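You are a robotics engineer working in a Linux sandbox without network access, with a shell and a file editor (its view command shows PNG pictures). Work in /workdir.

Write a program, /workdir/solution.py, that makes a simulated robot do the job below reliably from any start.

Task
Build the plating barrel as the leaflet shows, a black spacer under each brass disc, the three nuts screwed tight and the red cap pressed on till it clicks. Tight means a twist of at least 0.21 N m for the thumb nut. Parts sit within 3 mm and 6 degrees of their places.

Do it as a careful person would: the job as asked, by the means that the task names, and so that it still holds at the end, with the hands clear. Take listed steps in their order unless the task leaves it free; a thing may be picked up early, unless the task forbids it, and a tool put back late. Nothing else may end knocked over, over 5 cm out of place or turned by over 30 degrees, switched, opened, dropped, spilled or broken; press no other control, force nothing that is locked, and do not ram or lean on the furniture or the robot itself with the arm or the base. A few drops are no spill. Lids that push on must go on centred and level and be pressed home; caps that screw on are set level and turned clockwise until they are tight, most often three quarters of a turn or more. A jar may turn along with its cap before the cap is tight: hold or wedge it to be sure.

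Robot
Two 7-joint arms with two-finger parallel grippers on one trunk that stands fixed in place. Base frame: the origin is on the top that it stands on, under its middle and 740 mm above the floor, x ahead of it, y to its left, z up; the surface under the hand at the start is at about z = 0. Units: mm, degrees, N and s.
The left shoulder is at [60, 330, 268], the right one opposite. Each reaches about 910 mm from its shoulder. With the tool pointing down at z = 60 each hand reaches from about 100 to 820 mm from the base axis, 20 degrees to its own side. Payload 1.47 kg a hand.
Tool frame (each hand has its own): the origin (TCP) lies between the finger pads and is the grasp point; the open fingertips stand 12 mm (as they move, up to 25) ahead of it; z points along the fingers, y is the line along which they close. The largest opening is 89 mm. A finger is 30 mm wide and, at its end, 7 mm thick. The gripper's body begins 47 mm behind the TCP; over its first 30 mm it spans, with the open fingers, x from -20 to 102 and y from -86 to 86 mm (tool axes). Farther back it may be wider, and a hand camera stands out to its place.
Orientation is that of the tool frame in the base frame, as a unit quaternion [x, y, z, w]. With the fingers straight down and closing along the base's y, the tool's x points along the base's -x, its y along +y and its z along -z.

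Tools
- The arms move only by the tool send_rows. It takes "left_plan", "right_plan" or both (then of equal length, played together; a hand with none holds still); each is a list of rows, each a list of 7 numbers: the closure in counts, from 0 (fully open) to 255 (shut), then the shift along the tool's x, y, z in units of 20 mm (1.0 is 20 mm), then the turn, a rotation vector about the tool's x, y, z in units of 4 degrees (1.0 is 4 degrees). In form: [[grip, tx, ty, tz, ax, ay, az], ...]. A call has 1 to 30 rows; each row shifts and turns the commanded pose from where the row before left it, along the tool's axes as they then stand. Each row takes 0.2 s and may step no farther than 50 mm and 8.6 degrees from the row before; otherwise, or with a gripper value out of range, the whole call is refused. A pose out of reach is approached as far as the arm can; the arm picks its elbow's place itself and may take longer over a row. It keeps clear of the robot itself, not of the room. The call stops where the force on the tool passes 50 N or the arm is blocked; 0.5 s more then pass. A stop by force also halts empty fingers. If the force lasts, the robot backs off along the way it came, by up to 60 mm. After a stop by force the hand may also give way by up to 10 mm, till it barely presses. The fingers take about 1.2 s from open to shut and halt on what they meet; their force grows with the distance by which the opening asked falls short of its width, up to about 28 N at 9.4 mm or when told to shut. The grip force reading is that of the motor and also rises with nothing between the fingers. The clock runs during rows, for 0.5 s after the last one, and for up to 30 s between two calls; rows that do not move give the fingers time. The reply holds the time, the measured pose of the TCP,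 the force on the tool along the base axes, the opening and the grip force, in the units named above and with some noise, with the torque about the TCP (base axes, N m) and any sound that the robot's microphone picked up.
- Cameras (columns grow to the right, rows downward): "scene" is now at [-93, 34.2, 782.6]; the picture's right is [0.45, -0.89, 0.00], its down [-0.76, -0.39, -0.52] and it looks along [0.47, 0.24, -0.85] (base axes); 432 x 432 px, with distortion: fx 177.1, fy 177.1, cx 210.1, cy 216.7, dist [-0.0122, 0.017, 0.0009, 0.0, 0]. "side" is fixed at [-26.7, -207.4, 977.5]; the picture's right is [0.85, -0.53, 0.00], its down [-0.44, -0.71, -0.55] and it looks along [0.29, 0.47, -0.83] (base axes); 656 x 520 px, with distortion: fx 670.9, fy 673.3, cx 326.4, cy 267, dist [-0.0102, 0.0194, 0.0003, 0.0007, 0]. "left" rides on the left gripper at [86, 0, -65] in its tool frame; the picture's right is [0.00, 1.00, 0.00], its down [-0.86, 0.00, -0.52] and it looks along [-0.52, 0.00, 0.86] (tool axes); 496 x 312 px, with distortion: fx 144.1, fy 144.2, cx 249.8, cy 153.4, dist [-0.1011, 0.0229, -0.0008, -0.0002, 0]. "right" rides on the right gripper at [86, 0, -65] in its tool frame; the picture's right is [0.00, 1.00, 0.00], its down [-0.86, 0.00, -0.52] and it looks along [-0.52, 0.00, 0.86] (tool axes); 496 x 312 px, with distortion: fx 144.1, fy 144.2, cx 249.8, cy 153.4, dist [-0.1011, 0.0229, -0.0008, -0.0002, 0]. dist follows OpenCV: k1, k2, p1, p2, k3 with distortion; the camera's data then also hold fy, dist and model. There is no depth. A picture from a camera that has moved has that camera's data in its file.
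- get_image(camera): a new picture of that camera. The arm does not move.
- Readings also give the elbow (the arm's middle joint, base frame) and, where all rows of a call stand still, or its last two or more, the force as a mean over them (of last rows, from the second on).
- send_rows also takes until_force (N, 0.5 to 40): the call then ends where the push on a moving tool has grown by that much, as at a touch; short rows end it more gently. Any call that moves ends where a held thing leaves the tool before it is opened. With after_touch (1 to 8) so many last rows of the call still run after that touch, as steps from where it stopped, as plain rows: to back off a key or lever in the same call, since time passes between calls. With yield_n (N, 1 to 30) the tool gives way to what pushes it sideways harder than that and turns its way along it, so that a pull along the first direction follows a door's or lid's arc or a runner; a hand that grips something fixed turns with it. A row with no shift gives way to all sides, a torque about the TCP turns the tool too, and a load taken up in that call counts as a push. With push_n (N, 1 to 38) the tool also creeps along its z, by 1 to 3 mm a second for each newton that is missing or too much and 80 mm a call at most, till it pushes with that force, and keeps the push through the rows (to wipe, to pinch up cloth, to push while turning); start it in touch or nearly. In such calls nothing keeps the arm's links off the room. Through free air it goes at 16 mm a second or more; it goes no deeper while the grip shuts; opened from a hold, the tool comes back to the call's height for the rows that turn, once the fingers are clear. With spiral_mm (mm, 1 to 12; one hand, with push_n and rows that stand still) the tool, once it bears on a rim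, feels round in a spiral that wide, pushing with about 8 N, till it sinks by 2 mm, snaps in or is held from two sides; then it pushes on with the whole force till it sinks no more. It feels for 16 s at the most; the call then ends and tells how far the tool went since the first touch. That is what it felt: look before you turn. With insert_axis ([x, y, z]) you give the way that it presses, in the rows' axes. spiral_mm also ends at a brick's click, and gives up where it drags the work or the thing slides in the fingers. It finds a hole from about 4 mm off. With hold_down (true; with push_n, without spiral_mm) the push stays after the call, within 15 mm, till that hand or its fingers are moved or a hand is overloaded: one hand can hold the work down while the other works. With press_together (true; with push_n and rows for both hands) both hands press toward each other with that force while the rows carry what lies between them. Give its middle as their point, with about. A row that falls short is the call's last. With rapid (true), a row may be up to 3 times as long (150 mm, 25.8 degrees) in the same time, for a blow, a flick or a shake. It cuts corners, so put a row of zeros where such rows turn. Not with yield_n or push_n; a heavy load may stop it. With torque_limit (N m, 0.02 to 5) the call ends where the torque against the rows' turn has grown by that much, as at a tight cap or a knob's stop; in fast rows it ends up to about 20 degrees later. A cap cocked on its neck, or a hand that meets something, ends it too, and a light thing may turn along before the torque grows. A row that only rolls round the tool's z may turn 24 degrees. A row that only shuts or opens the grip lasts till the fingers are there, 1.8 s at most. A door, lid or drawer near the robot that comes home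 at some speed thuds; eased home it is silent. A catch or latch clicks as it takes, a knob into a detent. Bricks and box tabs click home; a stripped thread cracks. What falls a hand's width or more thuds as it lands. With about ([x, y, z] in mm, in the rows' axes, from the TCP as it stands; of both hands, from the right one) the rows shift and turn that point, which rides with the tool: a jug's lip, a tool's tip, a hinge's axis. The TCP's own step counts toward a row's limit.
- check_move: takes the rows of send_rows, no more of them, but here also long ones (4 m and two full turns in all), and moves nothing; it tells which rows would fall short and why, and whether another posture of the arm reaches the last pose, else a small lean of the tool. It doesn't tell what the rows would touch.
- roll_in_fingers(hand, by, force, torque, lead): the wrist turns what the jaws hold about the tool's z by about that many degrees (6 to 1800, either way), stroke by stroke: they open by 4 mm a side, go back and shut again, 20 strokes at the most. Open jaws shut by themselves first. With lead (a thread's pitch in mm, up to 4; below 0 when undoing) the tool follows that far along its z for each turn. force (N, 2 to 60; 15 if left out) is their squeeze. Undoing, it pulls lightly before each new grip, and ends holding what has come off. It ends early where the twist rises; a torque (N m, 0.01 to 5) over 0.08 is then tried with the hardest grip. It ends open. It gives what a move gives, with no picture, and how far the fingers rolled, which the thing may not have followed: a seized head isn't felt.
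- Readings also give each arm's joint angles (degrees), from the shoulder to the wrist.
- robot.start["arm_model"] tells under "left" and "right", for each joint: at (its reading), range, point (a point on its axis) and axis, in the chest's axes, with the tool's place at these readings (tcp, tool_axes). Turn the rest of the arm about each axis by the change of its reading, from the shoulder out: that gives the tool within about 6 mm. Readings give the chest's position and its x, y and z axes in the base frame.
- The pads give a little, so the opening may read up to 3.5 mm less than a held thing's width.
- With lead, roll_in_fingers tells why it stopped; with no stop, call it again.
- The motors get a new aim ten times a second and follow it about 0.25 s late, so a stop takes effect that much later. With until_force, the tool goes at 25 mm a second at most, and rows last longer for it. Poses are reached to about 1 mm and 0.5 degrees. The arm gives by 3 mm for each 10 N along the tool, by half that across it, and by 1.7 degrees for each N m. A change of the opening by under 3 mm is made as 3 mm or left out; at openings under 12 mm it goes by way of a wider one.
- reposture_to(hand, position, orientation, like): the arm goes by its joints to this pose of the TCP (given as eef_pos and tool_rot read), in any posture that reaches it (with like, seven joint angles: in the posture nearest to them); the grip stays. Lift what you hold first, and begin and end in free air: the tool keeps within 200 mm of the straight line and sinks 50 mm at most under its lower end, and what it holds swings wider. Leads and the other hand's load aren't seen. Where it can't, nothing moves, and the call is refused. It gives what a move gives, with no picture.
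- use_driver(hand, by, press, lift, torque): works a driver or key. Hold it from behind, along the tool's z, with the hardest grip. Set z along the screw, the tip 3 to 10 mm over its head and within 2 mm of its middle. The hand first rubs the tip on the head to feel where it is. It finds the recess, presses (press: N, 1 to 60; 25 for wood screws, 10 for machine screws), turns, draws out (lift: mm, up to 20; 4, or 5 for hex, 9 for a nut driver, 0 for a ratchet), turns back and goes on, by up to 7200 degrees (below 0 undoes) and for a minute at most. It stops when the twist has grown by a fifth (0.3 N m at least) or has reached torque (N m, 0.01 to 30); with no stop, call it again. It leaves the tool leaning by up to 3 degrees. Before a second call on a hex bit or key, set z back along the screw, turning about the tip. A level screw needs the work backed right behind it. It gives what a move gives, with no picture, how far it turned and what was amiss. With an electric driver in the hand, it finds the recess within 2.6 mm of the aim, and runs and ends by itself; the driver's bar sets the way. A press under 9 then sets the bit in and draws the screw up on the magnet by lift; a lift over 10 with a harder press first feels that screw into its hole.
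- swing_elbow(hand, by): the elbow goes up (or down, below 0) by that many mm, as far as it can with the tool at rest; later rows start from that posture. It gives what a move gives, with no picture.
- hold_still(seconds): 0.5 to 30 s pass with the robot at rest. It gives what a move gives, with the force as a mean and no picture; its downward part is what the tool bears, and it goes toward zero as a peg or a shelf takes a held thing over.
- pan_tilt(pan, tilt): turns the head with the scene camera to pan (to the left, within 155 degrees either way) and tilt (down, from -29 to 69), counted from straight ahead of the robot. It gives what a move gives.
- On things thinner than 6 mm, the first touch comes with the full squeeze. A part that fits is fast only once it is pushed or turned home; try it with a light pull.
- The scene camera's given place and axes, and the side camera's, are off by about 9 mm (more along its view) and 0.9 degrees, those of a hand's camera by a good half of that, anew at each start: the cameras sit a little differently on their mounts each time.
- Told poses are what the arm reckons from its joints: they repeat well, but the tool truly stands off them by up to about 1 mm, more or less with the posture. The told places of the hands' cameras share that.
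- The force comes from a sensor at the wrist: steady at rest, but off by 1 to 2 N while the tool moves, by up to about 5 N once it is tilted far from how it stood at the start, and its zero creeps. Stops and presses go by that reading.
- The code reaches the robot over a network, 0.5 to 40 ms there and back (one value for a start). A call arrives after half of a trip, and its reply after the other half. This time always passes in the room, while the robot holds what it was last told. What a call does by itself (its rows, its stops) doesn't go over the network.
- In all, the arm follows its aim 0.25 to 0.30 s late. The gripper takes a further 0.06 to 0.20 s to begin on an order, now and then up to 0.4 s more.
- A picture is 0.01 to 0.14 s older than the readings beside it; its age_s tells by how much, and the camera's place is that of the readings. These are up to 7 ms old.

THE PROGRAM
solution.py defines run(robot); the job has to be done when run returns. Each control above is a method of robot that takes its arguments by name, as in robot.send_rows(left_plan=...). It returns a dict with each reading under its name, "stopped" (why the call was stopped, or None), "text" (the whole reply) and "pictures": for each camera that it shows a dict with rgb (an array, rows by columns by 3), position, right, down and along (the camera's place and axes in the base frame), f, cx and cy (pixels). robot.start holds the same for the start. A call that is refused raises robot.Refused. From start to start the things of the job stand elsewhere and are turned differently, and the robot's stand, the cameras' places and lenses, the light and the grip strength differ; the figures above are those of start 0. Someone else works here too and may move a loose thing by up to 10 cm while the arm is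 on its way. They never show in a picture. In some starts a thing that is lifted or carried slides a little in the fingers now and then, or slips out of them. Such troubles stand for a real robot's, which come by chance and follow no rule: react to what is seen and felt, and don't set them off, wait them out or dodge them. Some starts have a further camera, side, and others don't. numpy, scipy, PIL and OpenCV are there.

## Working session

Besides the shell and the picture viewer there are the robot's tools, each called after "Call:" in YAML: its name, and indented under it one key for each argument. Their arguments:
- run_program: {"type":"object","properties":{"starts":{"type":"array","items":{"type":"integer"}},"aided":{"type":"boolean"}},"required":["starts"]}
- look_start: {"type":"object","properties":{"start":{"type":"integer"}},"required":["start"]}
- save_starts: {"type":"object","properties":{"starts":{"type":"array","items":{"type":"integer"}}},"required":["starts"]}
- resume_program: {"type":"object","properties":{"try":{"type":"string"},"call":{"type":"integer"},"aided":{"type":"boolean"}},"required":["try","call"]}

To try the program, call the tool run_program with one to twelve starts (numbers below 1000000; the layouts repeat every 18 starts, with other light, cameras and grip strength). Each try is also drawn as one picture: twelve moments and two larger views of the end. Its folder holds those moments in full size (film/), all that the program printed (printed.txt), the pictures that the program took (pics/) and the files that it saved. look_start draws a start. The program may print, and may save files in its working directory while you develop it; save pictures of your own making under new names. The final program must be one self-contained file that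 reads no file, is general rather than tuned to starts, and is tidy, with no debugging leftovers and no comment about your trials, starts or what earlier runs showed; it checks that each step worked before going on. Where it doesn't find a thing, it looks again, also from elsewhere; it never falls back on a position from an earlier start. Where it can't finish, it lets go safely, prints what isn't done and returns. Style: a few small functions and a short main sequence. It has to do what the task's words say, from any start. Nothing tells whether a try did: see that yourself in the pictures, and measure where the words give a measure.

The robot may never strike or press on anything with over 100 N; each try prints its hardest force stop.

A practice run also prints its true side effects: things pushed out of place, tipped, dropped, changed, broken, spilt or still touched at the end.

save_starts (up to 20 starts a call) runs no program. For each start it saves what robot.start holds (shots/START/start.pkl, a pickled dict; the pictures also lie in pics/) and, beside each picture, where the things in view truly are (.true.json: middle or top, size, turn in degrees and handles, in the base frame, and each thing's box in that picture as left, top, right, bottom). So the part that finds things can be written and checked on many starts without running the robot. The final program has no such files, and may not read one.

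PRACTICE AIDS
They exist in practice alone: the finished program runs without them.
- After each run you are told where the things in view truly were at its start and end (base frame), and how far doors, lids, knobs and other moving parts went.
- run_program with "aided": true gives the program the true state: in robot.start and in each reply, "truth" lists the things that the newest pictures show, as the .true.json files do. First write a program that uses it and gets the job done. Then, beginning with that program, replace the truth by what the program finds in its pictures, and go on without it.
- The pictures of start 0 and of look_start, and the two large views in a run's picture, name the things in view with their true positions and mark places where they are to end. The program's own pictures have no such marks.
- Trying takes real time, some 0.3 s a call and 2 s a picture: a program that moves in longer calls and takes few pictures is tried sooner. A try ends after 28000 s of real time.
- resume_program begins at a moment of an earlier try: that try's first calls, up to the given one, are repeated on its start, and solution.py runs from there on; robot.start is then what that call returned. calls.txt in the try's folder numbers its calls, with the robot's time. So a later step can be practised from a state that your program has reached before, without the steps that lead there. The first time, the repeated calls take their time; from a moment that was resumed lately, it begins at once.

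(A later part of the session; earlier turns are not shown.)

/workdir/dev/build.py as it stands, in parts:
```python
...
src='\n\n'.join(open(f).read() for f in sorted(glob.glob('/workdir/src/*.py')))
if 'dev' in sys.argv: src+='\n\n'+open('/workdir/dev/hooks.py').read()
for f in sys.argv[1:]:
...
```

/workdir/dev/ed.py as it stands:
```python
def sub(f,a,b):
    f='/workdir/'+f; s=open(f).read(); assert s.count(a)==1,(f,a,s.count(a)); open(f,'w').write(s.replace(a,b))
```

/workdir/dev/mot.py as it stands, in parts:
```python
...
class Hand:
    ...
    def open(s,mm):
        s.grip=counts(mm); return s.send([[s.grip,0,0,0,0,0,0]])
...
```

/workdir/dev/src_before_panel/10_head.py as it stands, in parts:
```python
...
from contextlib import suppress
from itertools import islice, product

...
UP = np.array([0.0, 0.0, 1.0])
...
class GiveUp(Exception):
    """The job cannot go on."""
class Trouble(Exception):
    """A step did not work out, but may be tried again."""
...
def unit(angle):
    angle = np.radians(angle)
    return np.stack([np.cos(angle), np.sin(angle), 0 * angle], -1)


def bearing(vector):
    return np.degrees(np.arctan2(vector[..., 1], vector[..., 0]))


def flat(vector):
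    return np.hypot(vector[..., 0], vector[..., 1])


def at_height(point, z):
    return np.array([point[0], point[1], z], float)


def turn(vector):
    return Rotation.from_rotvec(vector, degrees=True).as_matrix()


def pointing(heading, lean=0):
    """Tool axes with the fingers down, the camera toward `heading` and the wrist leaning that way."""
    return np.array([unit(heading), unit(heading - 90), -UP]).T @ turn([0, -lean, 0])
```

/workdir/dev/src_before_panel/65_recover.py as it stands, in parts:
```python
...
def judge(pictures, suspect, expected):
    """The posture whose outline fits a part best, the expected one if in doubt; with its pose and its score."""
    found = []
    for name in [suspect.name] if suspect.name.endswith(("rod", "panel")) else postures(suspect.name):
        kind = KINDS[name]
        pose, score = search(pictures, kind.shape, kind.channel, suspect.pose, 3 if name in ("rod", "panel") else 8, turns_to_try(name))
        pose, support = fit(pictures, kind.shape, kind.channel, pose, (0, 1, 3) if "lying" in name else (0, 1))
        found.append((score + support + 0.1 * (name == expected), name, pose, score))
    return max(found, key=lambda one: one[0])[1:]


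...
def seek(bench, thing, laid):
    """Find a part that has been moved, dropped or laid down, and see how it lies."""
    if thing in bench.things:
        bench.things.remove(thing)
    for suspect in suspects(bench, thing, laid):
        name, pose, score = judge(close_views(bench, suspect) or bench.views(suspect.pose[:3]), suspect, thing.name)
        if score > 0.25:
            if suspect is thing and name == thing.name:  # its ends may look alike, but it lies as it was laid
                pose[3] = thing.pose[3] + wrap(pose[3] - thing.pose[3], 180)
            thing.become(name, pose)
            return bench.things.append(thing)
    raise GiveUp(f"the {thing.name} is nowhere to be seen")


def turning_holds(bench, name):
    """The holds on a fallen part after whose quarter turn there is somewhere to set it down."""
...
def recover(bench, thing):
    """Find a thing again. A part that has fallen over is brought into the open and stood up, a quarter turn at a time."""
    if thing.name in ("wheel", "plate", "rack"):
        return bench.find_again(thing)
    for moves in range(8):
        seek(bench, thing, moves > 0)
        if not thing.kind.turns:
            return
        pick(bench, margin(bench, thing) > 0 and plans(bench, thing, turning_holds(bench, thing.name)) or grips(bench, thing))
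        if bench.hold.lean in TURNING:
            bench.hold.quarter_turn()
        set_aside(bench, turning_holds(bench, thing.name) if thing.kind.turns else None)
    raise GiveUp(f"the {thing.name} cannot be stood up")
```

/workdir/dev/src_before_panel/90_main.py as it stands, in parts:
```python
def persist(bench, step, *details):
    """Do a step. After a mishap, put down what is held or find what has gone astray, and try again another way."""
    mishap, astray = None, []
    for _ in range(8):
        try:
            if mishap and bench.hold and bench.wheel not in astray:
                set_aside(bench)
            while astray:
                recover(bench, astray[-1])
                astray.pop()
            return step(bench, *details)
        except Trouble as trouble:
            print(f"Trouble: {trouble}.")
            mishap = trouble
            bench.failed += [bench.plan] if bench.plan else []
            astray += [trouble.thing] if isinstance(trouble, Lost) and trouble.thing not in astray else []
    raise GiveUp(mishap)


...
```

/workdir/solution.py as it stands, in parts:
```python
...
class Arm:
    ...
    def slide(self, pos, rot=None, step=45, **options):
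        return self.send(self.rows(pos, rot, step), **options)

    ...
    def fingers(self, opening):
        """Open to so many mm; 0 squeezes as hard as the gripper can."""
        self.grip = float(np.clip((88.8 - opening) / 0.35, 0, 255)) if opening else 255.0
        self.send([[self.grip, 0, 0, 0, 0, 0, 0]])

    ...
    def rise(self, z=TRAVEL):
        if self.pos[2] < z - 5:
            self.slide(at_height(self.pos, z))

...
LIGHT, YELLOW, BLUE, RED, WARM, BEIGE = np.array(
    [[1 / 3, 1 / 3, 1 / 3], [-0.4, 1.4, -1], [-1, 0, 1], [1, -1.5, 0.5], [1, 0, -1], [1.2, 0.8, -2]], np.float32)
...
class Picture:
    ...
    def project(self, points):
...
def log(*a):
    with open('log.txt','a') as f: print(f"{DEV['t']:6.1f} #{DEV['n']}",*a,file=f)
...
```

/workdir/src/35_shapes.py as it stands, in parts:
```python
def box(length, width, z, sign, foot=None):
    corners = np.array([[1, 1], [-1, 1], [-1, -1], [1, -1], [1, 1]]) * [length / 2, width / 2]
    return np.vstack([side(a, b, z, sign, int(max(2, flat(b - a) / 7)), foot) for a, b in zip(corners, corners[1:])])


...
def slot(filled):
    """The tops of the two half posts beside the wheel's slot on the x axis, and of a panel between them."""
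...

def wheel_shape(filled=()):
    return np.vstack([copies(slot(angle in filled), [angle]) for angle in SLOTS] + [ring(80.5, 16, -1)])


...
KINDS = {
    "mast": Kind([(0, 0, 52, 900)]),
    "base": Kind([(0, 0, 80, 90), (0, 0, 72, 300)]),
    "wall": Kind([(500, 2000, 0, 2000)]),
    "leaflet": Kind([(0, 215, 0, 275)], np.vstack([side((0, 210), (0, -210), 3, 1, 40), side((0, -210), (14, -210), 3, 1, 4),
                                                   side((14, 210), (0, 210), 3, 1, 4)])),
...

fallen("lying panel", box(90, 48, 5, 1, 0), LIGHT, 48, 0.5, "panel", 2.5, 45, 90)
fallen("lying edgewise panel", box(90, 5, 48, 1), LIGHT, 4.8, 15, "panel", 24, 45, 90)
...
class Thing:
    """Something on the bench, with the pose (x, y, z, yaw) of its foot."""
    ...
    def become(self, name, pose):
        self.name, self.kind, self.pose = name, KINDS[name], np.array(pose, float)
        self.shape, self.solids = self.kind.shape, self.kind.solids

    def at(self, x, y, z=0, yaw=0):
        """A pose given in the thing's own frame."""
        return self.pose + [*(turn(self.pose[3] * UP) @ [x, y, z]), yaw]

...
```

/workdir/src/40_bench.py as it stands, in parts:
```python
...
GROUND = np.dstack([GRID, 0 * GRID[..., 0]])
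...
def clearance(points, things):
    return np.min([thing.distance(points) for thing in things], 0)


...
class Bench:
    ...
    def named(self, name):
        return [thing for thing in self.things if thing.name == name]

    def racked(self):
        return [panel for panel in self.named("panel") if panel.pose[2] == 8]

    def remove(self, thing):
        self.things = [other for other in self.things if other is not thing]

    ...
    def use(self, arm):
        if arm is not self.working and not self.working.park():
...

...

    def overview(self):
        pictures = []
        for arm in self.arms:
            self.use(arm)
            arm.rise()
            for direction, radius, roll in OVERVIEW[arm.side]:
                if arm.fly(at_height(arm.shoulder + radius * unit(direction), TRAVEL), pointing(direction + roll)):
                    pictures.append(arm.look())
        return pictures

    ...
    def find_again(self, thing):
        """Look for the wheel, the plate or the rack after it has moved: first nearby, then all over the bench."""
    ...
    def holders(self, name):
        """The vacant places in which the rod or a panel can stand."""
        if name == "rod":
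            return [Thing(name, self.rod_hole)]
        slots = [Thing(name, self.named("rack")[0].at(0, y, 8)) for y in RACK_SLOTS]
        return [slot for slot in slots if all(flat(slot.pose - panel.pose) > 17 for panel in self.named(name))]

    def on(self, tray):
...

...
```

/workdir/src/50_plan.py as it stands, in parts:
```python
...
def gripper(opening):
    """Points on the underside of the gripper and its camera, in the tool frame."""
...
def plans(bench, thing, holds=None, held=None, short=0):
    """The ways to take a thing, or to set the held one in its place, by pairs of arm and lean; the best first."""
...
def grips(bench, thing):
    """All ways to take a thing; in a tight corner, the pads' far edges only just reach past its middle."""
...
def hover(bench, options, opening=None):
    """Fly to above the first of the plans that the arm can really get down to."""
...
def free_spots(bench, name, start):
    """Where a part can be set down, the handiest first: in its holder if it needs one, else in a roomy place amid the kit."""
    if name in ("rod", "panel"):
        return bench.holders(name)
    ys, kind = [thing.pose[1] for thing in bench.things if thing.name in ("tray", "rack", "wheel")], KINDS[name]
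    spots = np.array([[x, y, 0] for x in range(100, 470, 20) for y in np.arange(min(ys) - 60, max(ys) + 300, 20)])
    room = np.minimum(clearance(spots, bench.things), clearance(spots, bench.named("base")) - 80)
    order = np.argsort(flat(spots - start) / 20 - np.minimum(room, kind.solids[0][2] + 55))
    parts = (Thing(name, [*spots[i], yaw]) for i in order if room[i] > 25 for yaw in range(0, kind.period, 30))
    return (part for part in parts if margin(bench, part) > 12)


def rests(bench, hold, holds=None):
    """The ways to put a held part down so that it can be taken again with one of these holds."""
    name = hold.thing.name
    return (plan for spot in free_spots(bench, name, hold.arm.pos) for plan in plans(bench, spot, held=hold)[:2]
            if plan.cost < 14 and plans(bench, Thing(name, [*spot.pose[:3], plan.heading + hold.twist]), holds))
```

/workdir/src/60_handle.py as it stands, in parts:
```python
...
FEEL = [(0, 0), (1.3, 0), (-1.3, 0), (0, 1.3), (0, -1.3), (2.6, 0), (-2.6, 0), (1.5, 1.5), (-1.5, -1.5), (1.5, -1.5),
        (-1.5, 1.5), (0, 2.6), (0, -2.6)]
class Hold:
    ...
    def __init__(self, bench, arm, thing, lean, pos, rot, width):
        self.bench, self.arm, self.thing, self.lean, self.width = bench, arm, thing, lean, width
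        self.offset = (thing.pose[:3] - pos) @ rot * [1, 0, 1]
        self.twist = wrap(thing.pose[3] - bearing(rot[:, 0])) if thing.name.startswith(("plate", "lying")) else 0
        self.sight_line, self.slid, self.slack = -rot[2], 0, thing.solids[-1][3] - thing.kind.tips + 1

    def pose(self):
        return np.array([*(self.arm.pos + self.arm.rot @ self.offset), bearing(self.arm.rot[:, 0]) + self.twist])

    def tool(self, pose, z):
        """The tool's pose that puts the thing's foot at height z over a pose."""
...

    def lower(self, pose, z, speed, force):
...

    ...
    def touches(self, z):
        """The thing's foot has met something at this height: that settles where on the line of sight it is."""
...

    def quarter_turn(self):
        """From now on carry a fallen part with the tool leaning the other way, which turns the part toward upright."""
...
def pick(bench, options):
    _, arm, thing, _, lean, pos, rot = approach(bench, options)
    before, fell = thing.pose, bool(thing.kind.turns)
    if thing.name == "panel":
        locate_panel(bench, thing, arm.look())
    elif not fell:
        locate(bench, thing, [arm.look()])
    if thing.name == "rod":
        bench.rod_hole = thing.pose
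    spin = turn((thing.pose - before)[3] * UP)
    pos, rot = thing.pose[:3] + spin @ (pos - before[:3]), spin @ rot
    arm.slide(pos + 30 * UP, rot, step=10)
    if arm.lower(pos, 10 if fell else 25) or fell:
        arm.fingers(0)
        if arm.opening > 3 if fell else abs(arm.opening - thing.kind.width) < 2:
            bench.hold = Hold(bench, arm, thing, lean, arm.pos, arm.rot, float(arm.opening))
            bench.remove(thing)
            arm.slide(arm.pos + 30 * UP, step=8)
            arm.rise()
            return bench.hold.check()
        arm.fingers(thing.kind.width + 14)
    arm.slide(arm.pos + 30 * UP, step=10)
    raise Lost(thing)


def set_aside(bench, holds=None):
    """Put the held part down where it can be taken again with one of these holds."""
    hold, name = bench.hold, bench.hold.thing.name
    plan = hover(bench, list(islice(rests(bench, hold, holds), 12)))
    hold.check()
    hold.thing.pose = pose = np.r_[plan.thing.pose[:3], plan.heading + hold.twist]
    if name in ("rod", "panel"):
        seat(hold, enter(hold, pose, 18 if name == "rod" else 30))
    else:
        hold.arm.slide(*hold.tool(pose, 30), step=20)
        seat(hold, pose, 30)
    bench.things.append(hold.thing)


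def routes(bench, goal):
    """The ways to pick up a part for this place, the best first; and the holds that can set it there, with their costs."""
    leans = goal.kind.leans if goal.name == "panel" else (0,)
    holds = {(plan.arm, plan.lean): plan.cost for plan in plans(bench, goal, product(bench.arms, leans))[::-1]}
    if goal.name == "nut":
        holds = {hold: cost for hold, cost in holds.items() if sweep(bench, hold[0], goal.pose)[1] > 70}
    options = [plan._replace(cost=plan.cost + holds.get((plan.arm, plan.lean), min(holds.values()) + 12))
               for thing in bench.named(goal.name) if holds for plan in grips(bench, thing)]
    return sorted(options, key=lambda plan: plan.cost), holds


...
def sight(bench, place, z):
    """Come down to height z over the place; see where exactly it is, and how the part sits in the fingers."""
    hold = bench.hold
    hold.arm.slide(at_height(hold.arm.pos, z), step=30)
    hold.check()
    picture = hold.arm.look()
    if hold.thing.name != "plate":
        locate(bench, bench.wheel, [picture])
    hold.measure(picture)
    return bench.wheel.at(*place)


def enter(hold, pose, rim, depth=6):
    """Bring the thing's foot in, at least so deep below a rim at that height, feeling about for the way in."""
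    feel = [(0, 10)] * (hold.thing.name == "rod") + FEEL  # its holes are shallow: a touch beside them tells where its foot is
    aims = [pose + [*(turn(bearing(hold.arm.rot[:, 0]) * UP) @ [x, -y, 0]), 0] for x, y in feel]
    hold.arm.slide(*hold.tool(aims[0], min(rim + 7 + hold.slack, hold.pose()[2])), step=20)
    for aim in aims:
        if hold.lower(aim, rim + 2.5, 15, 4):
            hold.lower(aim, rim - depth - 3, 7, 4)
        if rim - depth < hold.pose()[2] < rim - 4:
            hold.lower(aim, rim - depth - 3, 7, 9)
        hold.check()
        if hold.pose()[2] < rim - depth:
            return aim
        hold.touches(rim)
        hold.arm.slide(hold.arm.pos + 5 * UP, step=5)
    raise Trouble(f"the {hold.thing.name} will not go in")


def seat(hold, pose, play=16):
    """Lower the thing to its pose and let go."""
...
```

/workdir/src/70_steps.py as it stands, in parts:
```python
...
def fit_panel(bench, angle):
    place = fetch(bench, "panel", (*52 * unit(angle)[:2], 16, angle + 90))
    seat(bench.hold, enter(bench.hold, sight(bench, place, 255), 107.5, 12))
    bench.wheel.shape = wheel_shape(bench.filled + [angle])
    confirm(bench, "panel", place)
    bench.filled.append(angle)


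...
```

```bash
cd /workdir; cat > src/63_panel.py <<'EOF'
HALF = np.array([24, 2.5, 45])  # a panel's half width, thickness and length
SKIN = np.array([cell for cell in product(*(np.r_[-1, np.arange(1 - n, n, 2) / n, 1] for n in (10, 1, 18)))
                 if np.sum(np.abs(cell) == 1) == 1])  # patches of one size all over it, in those units


def stray_beige(picture, panels):
    """How much each pixel speaks for a panel other than these; a thing that might hide one says little against it."""
    logs = np.log(picture.colours[:182])
    warmth, redness = logs @ BEIGE, logs[..., 0] - logs[..., 1]
    beige = np.clip(np.min([warmth / 0.22, (0.75 - warmth) / 0.3, (0.15 - redness) / 0.08], 0), 0, 1)
    votes = cv2.morphologyEx(beige, cv2.MORPH_OPEN, np.ones((3, 3))) - 0.5
    votes[(votes < 0) & (np.ptp(logs, axis=2) > 0.12)] /= 4
    for panel in panels:
        corners = np.array([panel.at(*corner)[:3] for corner in product((-25, 25), (-3, 3), (-2, 92))])
        cv2.fillConvexPoly(votes, cv2.convexHull(np.int32(picture.project(corners) + 0.5)), 0)
    return votes


def support(picture, votes, points):
    return cv2.remap(votes, np.float32(picture.project(points)), None, cv2.INTER_LINEAR)


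def coverage(picture, votes, middles, axes):
    """For each pose of a panel, the votes within its silhouette."""
    eye, camera = picture.camera()
    facing = np.maximum(np.einsum("ni,nij->nj", eye - middles, axes) @ np.trunc(SKIN).T, 0)
    area = 500 * facing / np.maximum((middles - eye) @ camera[:, 2:], 100) ** 3
    return np.sum(area * support(picture, votes, middles[:, None] + SKIN * HALF @ axes.transpose(0, 2, 1)), 1)


def spot_panel(bench, pictures):
    """The middle and the axes of the panel, in any attitude, that explains the most stray beige; and its score."""
    fitted = [Thing("panel", bench.wheel.at(*slot_place(angle))) for angle in bench.filled]
    views = [(picture, stray_beige(picture, bench.named("panel") + fitted)) for picture in pictures]
    cells = np.vstack([GROUND[::5, ::5] + z * UP for z in range(5, 110, 20)])
    cells = cells.reshape(-1, 3)[np.argsort(-sum(support(*view, cells) for view in views).ravel())[:100]]
    random = np.random.default_rng(0)
    middles, axes = np.tile(cells, (15, 1)), turn(random.normal(0, 120, (1500, 3)))
    for spread in np.geomspace(14, 0.4, 24):
        middles[:, 2] = np.maximum(middles[:, 2], abs(axes[:, 2]) @ HALF)
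        scores = sum(coverage(*view, middles, axes) for view in views) * (1 - middles[:, 2] / 1000)
        best = np.tile(np.argsort(-scores)[:40], 10)
        jolt = random.normal(0, spread, (2, 400, 3)) * random.random((400, 1)) * (np.arange(400) >= 40)[:, None]
        middles, axes = middles[best] + jolt[0], turn(2 * jolt[1]) @ axes[best]
    return middles[0], axes[0], scores.max()


def seek_panel(bench, place):
    """Find the stray panel, round its last place or else all over the bench, and see from all sides how it lies."""
    pictures = []
    for _ in range(3):
        bench.use(min(bench.arms, key=lambda arm: abs(flat(place - arm.shoulder) - 350)))
        pictures += bench.views(place, (-30, 85))
        middle, axes, score = spot_panel(bench, pictures) if pictures else (place, None, 0)
        if score < 0.15:
            pictures += bench.overview()
            middle = spot_panel(bench, pictures)[0]
        elif flat(middle - place) < 60:
            return middle, axes
        place = middle
    raise GiveUp("a panel is nowhere to be seen")


def probe(point, yaw, width, period=180):
    """A stand-in for a stray panel, to plan the fingertips to a point of it."""
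    thing = Thing("lying panel", [*point[:2], max(point[2], 0), yaw])
    thing.kind = thing.kind._replace(width=width, tips=3, period=period, leans=(0,))
    return thing


def pinches(bench, middle, axes):
    """Ways to take a panel that lies askew: by its faces if it is steep, else by its sides. They reach down till they touch."""
    points, probes = middle + SKIN * HALF @ axes.T, []
    if abs(axes[2, 1]) < 0.6:
        for depth in (30, 20, 12):
            top, across = points[points[:, 2] > points[:, 2].max() - depth], bearing(axes[:, 1])
            probes.append((probe(at_height(top.mean(0), top[:, 2].min()), across + 90, np.ptp(top @ unit(across))), 2 - depth / 15))
    elif abs(axes[2, 0]) < 0.45:
        for along in (0, -18, 18, -34, 34):
            point = middle + along * axes[:, 2] - (24 * abs(axes[2, 0]) + 2.5) * UP
            probes.append((probe(point, bearing(axes[:, 2]), 48), abs(along) / 15))
    options = (plan._replace(cost=plan.cost + extra, pos=plan.pos - 8 * UP) for thing, extra in probes for plan in plans(bench, thing))
    return sorted((plan for plan in options if plan.cost < 16), key=lambda plan: plan.cost)


def draw_out(bench, middle, axes):
    """Press on a panel with the shut fingers and draw it toward open ground; gives how far."""
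    def bother(way):
        path = clearance((footprint + np.linspace(0, way, int(flat(way) / 10))[:, None]), bench.things)
        end = Thing("lying panel", [*(middle + way)[:2], 0, bearing(axes[:, 2])])
        return (50 * np.sum(np.mean(path < 1, 1)) + flat(way) / 10 + flat(end.pose[:2] - np.clip(end.pose[:2], *bench.area()))
                - min(path[-1].min(), 30) / 2 + 20 * (not plans(bench, end, product(bench.arms, [0]))))

    def passable(plan, way):
        shifts = np.vstack([np.linspace(0, way, 6)[1:], way - plan.thing.pose[2] * UP])
        return clearance(plan.pos + gripper(0) @ plan.rot.T + shifts[:, None], bench.things).min() > 2

    footprint = (middle + SKIN[::7] * HALF @ axes.T) * [1, 1, 0]
    presses = [plan for x, z in product((0, -14, 14), (0, -30, 30))
               for plan in plans(bench, probe(middle + axes @ [x, 0, z] + 2.5 * UP, 0, -14, 30))]
    for way in sorted((reach * unit(angle) for reach in (40, 70, 100, 130) for angle in range(0, 360, 15)), key=bother)[:12]:
        lead = unit(bearing(way)) - UP
        options = sorted(presses, key=lambda plan: plan.cost + flat(plan.pos - middle - 20 * lead) / 10 + plan.pos[2] / 10)
        options = list(islice((plan for plan in options if passable(plan, way)), 6))
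        if options:
            plan = hover(bench, options)
            plan.arm.fingers(0)
            plan.arm.slide(plan.pos + 40 * UP, step=30)
            if not plan.arm.lower(plan.pos - 15 * UP, 15, 3):
                plan.arm.slide(plan.arm.pos + way, step=5, push_n=6)
            plan.arm.rise()
            return way
    raise GiveUp("a panel lies where the hands cannot get at it")


def stand_panel(bench, panel):
    """Work a stray panel into the open, a move at a time, and stand it up."""
    for _ in range(8):
        bench.remove(panel)
        middle, axes = seek_panel(bench, panel.pose[:3])
        up = abs(axes[2]).argmax()
        square, floor = abs(axes[2, up]), middle[2] - HALF[up]
        alone = clearance((middle + SKIN * HALF @ axes.T) * [1, 1, 0], bench.things).min() > 8
        slots = [slot for slot in bench.holders("panel") if flat(slot.pose[:3] - middle) < 10 and abs(axes[2, 2]) > 0.98]
        panel.become(("lying edgewise panel", "lying panel", "panel")[up],
                     slots[0].pose if slots else [*middle[:2], 0 if alone or floor < 5 else floor, bearing(axes[:, 2 * (up < 2)])])
        if up == 2 and (alone or slots or square > 0.995):
            return bench.things.append(panel)
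        settled = alone or square > 0.993 and floor < 5
        if options := settled and plans(bench, panel, turning_holds(bench, panel.name)):
            pick(bench, options)
            bench.hold.quarter_turn()
            return set_aside(bench)
        panel.become("lying panel", [*middle[:2], middle[2] - abs(axes[2]) @ HALF, 0])
        if options := pinches(bench, middle, axes):
            pick(bench, options)
            hold = bench.hold
            hold.thing, hold.offset = panel, hold.offset + (panel.pose - hold.thing.pose)[:3] @ hold.arm.rot
            set_aside(bench, turning_holds(bench, panel.name))
        else:
            panel.pose[:3] += draw_out(bench, middle, axes)
    raise GiveUp("a panel cannot be stood up")
EOF
python3 - <<'EOF'
import sys; sys.path.insert(0,'/workdir/dev')
from ed import sub
sub('src/63_panel.py',"lead = unit(bearing(way)) - UP","lead = unit(bearing(way))")
sub('src/35_shapes.py','box(90, 48, 5, 1, 0), LIGHT, 48, 0.5,','box(90, 48, 5, 1, 0), LIGHT, 48, -1.5,')
sub('src/35_shapes.py','''def wheel_shape(''','''def slot_place(angle):
    return *52 * unit(angle)[:2], 16, angle + 90


def wheel_shape(''')
sub('src/70_steps.py','(*52 * unit(angle)[:2], 16, angle + 90)','slot_place(angle)')
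sub('src/40_bench.py','''    def overview(self):''','''    def area(self):
        """Two corners of the stretch of bench that the kit stands on."""
        ys = [thing.pose[1] for thing in self.things if thing.name in ("tray", "rack", "wheel")]
        return (100, min(ys) - 60), (470, max(ys) + 280)

    def overview(self):''')
sub('src/50_plan.py','''    """Where a part can be set down, the handiest first: in its holder if it needs one, else in a roomy place amid the kit."""
    if name in ("rod", "panel"):
        return bench.holders(name)
    ys, kind = [thing.pose[1] for thing in bench.things if thing.name in ("tray", "rack", "wheel")], KINDS[name]
    spots = np.array([[x, y, 0] for x in range(100, 470, 20) for y in np.arange(min(ys) - 60, max(ys) + 300, 20)])
''','''    """Roomy places amid the kit where a part can be set down, the handiest first."""
    (near, right), (far, left), kind = *bench.area(), KINDS[name]
    spots = np.array([[x, y, 0] for x in range(near, far, 20) for y in np.arange(right, left, 20)])
''')
sub('src/50_plan.py','''    """The ways to put a held part down so that it can be taken again with one of these holds."""
    name = hold.thing.name
    return (plan for spot in free_spots(bench, name, hold.arm.pos) for plan in plans(bench, spot, held=hold)[:2]
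''','''    """The ways to put a held part down, in its holder if it will go in, so that it can be taken again with one of these holds."""
    name = hold.thing.name
    spots = chain(bench.holders(name) if hold.misses < 2 else [], free_spots(bench, name, hold.arm.pos))
    return (plan for spot in spots for plan in plans(bench, spot, held=hold)[:2]
''')
sub('src/10_head.py','import islice, product','import chain, islice, product')
sub('src/40_bench.py','''        if name == "rod":
            return [Thing(name, self.rod_hole)]
''','''        if name != "panel":
            return [Thing(name, self.rod_hole)] * (name == "rod")
''')
sub('src/60_handle.py','''self.sight_line, self.slid, self.slack = -rot[2], 0, thing.solids[-1][3] - thing.kind.tips + 1
''','''self.sight_line, self.slid, self.slack = -rot[2], 0, thing.solids[-1][3] - thing.kind.tips + 1
        self.misses = 0
''')
sub('src/60_handle.py','''    if thing.name == "rod":
        bench.rod_hole''','''    if thing.name == "rod" and thing.pose[2]:
        bench.rod_hole''')
sub('src/60_handle.py','''    hold, name = bench.hold, bench.hold.thing.name
    plan = hover(''','''    hold = bench.hold
    plan = hover(''')
sub('src/60_handle.py','''    if name in ("rod", "panel"):
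        seat(hold, enter(hold, pose, 18 if name == "rod" else 30))
    else:
        hold.arm.slide(*hold.tool(pose, 30), step=20)
        seat(hold, pose, 30)
''','''    if pose[2]:
        seat(hold, enter(hold, pose, 18 if hold.thing.name == "rod" else 32))
    else:
        hold.arm.slide(*hold.tool(pose, 35), step=20)
        seat(hold, pose, 35)
''')
sub('src/60_handle.py','''    options = [plan._replace(cost=plan.cost + holds.get((plan.arm, plan.lean), min(holds.values()) + 12))
               for thing in bench.named(goal.name) if holds for plan in grips(bench, thing)]
''','''    parts = [part for part in bench.named(goal.name) if part not in bench.racked()] or bench.named(goal.name)
    options = [plan._replace(cost=plan.cost + holds.get((plan.arm, plan.lean), min(holds.values()) + 12))
               for part in parts if holds for plan in grips(bench, part)]
''')
sub('src/60_handle.py','''def enter(hold, pose, rim, depth=6):''','''def gauge(hold, pose, rim):
    """The rod's holes are too shallow to tell a rod that has slid from one that is stuck: it first touches down beside them."""
    beside = pose + [*10 * hold.arm.rot[:, 1], 0]
    hold.arm.slide(*hold.tool(beside, min(rim + 7 + hold.slack, hold.pose()[2])), step=20)
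    hold.lower(beside, rim - hold.slid - 3, 12, 3)
    hold.touches(rim)
    hold.arm.slide(hold.arm.pos + 5 * UP, step=5)


def enter(hold, pose, rim, depth=6):''')
sub('src/60_handle.py','''    feel = [(0, 10)] * (hold.thing.name == "rod") + FEEL  # its holes are shallow: a touch beside them tells where its foot is
    aims = [pose + [*(turn(bearing(hold.arm.rot[:, 0]) * UP) @ [x, -y, 0]), 0] for x, y in feel]
    hold.arm.slide(*hold.tool(aims[0], min(rim + 7 + hold.slack, hold.pose()[2])), step=20)
    for aim in aims:
''','''    if hold.thing.name == "rod":
        gauge(hold, pose, rim)
    hold.arm.slide(*hold.tool(pose, min(rim + 7 + hold.slack, hold.pose()[2])), step=20)
    for shift in FEEL:
        aim = pose + [*(pointing(bearing(hold.arm.rot[:, 0])) @ [*shift, 0]), 0]
''')
sub('src/60_handle.py','''    raise Trouble(f"the {hold.thing.name} will not go in")''','''    hold.misses += 1
    raise Trouble(f"the {hold.thing.name} will not go in")''')
sub('src/65_recover.py','''suspect.name.endswith(("rod", "panel")) else''','''suspect.name.endswith("rod") else''')
sub('src/65_recover.py','''3 if name in ("rod", "panel") else 8''','''3 if name == "rod" else 8''')
sub('src/65_recover.py','''    if thing in bench.things:
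        bench.things.remove(thing)
''','''    bench.remove(thing)
''')
sub('src/65_recover.py','''        return bench.find_again(thing)
''','''        return bench.find_again(thing)
    if thing.name.endswith("panel"):
        return stand_panel(bench, thing)
''')
sub('src/90_main.py','''    mishap, astray = None, []
    for _ in range(8):
        try:
            if mishap and bench.hold and bench.wheel not in astray:
                set_aside(bench)
            while astray:
                recover(bench, astray[-1])
                astray.pop()
''','''    mishap, astray = None, {}
    for _ in range(10):
        try:
            if mishap and bench.hold and "wheel" not in astray:
                set_aside(bench)
            for name in reversed(list(astray)):
                recover(bench, astray[name])
                del astray[name]
''')
sub('src/90_main.py','''            astray += [trouble.thing] if isinstance(trouble, Lost) and trouble.thing not in astray else []
''','''            if isinstance(trouble, Lost):
                astray[trouble.thing.name.split()[-1]] = trouble.thing
''')
EOF
python3 dev/build.py dev && python3 -c "import ast;ast.parse(open('/workdir/solution.py').read())"; python3 -m pyflakes solution.py 2>&1 | head
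```

```text
python3.13: No module named pyflakes
```

```bash
cd /workdir && ls src dev && wc -l src/*.py && cat dev/build.py && cat dev/hooks.py
```

```text
dev:
__pycache__
ba.py
base0.py
build.py
data.py
ed.py
exp.py
geo.py
hooks.py
kin.py
leaf.pkl
lg.sh
lib.py
m0.pkl
m1.pkl
mk.py
mock.py
mot.py
scenes.pkl
src_before_panel
src_before_recovery
sum.sh
t1.py
t10.py
t11.py
t12.py
t13.py
t14.py
t15.py
t16.py
t17.py
t18.py
t19.py
t2.py
t20.py
t21.py
t22.py
t23.py
t24.py
t25.py
t26.py
t27.py
t28.py
t29.py
t3.py
t30.py
t31.py
t32.py
t33.py
t34.py
t35.py
t36.py
t37.py
t38.py
t39.py
t4.py
t40.py
t41.py
t42.py
t43.py
t44.py
t45.py
t46.py
t47.py
t48.py
t49.py
t5.py
t50.py
t51.py
t52.py
t53.py
t54.py
t55.py
t56.py
t57.py
t58.py
t59.py
t6.py
t60.py
t61.py
t7.py
t8.py
t9.py
x0left.npy
x1.py
x2.py
x3.py
x4.py
x5.py
x6.py
x7.py
x8.py

src:
10_head.py
20_arm.py
30_picture.py
35_shapes.py
40_bench.py
50_plan.py
60_handle.py
63_panel.py
65_recover.py
70_steps.py
90_main.py
   58 src/10_head.py
  120 src/20_arm.py
  152 src/30_picture.py
  119 src/35_shapes.py
  257 src/40_bench.py
  123 src/50_plan.py
  260 src/60_handle.py
  142 src/63_panel.py
   72 src/65_recover.py
  121 src/70_steps.py
   48 src/90_main.py
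 1472 total
import glob,sys
src='\n\n'.join(open(f).read() for f in sorted(glob.glob('/workdir/src/*.py')))
if 'dev' in sys.argv: src+='\n\n'+open('/workdir/dev/hooks.py').read()
for f in sys.argv[1:]:
    if f.startswith('resume='):
        r=f[7:].split(':'); src+=f"\nRESUME=({r[0]!r},{r[1]},{r[2] if len(r)>2 else 99})\n"
        print([l for l in open(f'/workdir/runs/{r[0]}/log.txt') if f' STEP {r[1]} ' in l])
    if f.endswith('.py'): src+='\n\n'+open(f).read()
open('/workdir/solution.py','w').write(src)
# executed after src in the same namespace: logging for development runs
import time,pickle,traceback,functools
np.set_printoptions(suppress=True,precision=1,linewidth=200)
DEV=dict(t=0,n=0,truth=None,pics=[])
def log(*a):
    with open('log.txt','a') as f: print(f"{DEV['t']:6.1f} #{DEV['n']}",*a,file=f)
def short(rep):
    s=rep.get('stopped') or ''
    s='FORCE' if 'as much as was asked' in s else 'LEFT' if 'left the tool' in s else 'TORQUE' if 'torque grew' in s else s[:120]
    return s+' '.join(l[:200] for l in rep['text'].split('\n') if 'short' in l and not l.startswith('stopped'))
class Spy:
    def __init__(s,robot): s.r=robot; s.start=robot.start; s.Refused=robot.Refused
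    def __getattr__(s,name):
        f=getattr(s.r,name)
        def g(**k):
            DEV['n']+=1
            try: rep=f(**k)
            except s.Refused as e:
                DEV['n']-=1; log('  refused',name,str(e)[:150]); raise
            DEV['t']=rep.get('time',DEV['t'])
            if rep.get('truth') is not None and name=='get_image': DEV['truth']=rep['truth']
            if name=='check_move':
                if 'fall short' in rep['text']: log('  short',rep['text'][:160].replace('\n',' '))
            elif name!='get_image':
                h=k.get('hand') or ('left' if 'left_plan' in k else 'right' if 'right_plan' in k else DEV['bench'].working.side)
                with open('moves.txt','a') as o: print(f"{DEV['t']:6.1f} #{DEV['n']}",name[:4],h[0],np.array(rep[h+'_eef_pos']),'F',np.array(rep[h+'_contact_force']),'T',rep[h+'_torque'],'op',rep[h+'_opening'],rep[h+'_finger_force'],{a:b for a,b in k.items() if a in('until_force','push_n','torque_limit')} or '',rep.get('heard') or '',short(rep),file=o)
                if short(rep) or rep.get('heard'): log('  !',h[0],np.array(rep[h+'_eef_pos']),'F',np.array(rep[h+'_contact_force']),'T',rep[h+'_torque'],'op',rep[h+'_opening'],rep.get('heard') or '',short(rep))
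            return rep
        return g
def true_near(name,pose):
    T=DEV['truth']
    if not T: return None
    T=T['things'] if isinstance(T,dict) else T
    c=[t for t in T if name.split()[-1] in t['name']]
    if not c: return None
    t=min(c,key=lambda t:np.linalg.norm(np.array(t['centre'])-pose[:3]))
    return np.array([*t['centre'][:2],t['foot_top_z'][0],t['yaw'],t['tilt']],float)
_look=Arm.look
def look(self):
    p=_look(self); hold=DEV['bench'].hold; tag=[f.name for f in traceback.extract_stack()[-3:-1]]
    rec=dict(n=DEV['n'],side=self.side,pos=self.pos,rot=self.rot,opening=float(self.opening),mount=self.mount,tag=tag,truth=DEV['truth'],
      things=[(t.name,t.pose.copy()) for t in DEV['bench'].things] if 'bench' in DEV else [],hold=None)
    if hold is not None and self.grip==255:
        rec['hold']=(hold.thing.name,hold.pose(),hold.lean); t=true_near(hold.thing.name,hold.pose())
        if t is not None: log('  inhand',hold.thing.name,'true-est(tool)',(t[:3]-hold.pose()[:3])@self.rot,'tilt',t[4],'op',self.opening)
    DEV['pics'].append(rec); pickle.dump(DEV['pics'],open('pics.pkl','wb')); p.n=len(DEV['pics'])
    return p
Arm.look=look
def after(owner,name,fn):
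    f=owner[name] if isinstance(owner,dict) else getattr(owner,name)
    @functools.wraps(f)
    def g(*a,**k):
        r=f(*a,**k); fn(r,*a,**k); return r
    if isinstance(owner,dict): owner[name]=g
    else: setattr(owner,name,g)
G_=globals()
after(G_,'pick',lambda r,b,*a:log('  held',b.hold.thing.name,b.hold.width))
after(Bench,'__init__',lambda r,s,*a:DEV.update(bench=s))
after(Bench,'survey',lambda r,s:log('survey',*[f"{t.name}{t.pose.astype(int)}" for t in s.things[3:] if t.name!='panel'],[a.mount for a in s.arms]))
after(G_,'hover',lambda r,*a:log('hover',r.thing.name,r.arm.side[0],r.thing.pose[:3].astype(int),f"h={wrap(r.heading):.0f} lean={r.lean} cost={r.cost:.1f}"))
after(G_,'search',lambda r,*a,**k:DEV.update(score=r[1]))
after(G_,'fit',lambda r,*a,**k:DEV.update(support=r[1],fit=r[0]))
_locate=locate
def locate(bench,thing,pictures,*a,**k):
    old=thing.pose.copy()
    try: _locate(bench,thing,pictures,*a,**k)
    finally:
        t=true_near(thing.name,DEV['fit'])
        log('  locate',thing.name,f"pic{pictures[0].n}",'moved',(DEV['fit']-old)[[0,1,3]],f"score {DEV['score']:.2f} support {DEV['support']:.2f}",'' if t is None else f"err {wrap(DEV['fit']-t[:4],60)[[0,1,3]]}")
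after(G_,'scan',lambda r,p,*a:log('  scan',f"pic{p.n} shift {r[0]:.1f} score {r[1]:.2f}"))
after(Hold,'measure',lambda r,s,p:log('  offset',s.thing.name,s.offset))
after(Hold,'touches',lambda r,s,z:log('  touches',s.offset))
after(G_,'tighten',lambda r,a,rest,tw:log(f"  tighten {r} {' '.join(f'{t:.2f}' for t in tw)} rest {rest:.2f} z {a.pos[2]:.1f}"))
after(G_,'sweep',lambda r,*a:log('  sweep',np.array(r)))
after(G_,'shows',lambda r,p,t:log('  shows',t.name,f"pic{p.n} {DEV['score']:.2f}+{DEV['support']:.2f} dz {DEV['fit'][2]-t.pose[2]:.1f}",'true',true_near(t.name,t.pose)))
after(Bench,'find_again',lambda r,s,t:log('FOUND',t.name,t.pose,f"true {true_near(t.name,t.pose)}"))
after(G_,'judge',lambda r,ps,s,e:log('JUDGE',s.name,s.pose.astype(int),f'pics{[p.n for p in ps]} ->',r[0],r[1],f'{r[2]:.2f}','true',true_near(r[0],r[1])))
_init=Trouble.__init__
def _ti(s,*a): _init(s,*a); log('TROUBLE',*a,[f.name for f in traceback.extract_stack()[-5:-1]])
Trouble.__init__=_ti
RESUME=None
_persist=persist
def persist(bench,step,*details):
    DEV['step']=DEV.get('step',-1)+1
    if RESUME:
        if DEV['step']==0: restore(bench,*RESUME)
        if DEV['step']<RESUME[1]: return
        if DEV['step']>RESUME[2]: raise GiveUp('dev stop')
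    elif DEV['step']==0: pickle.dump({k:bench.arms[0].robot.start[k] for k in('arm_model','chest position')},open('model.pkl','wb'))
    log('STEP',DEV['step'],step.__name__,*details)
    if DEV['step']: pickle.dump(dict(things=[(t.name,t.pose,t.shape) for t in bench.things],dragged=bench.dragged,mounts=[a.mount for a in bench.arms],grips=[a.grip for a in bench.arms],working=bench.arms.index(bench.working)),open(f"step{DEV['step']}.pkl",'wb'))
    return _persist(bench,step,*details)
def restore(bench,run,step,last):
    S=pickle.load(open(f'/workdir/runs/{run}/step{step}.pkl','rb')); bench.things=[]
    for name,pose,shape in S['things']: t=Thing(name,pose); t.shape=shape if name=='wheel' else t.shape; bench.things.append(t)
    bench.wheel=bench.named('wheel')[0]; bench.rod_hole=bench.named('tray')[0].at(-84,62,9); bench.dragged=S.get('dragged',np.zeros(3)); bench.handle=None if step<2 else ('rod',2) if step<15 else ('rod',32) if step<19 else ('bush',119.5); bench.wheel.solids=bench.wheel.solids+[(0,0,76,135)]*(step>14); bench.working=bench.arms[S['working']]
    for a,m,g in zip(bench.arms,S['mounts'],S['grips']): a.mount,a.grip=m,g
_run=run
def run(robot):
    if RESUME:
        M=pickle.load(open(f'/workdir/runs/{RESUME[0]}/model.pkl','rb')); robot.start.update(M); pickle.dump(M,open('model.pkl','wb'))
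    try: _run(Spy(robot))
    except Exception: log(traceback.format_exc()); print(traceback.format_exc()[-600:])
    log('end cpu',time.process_time())
```

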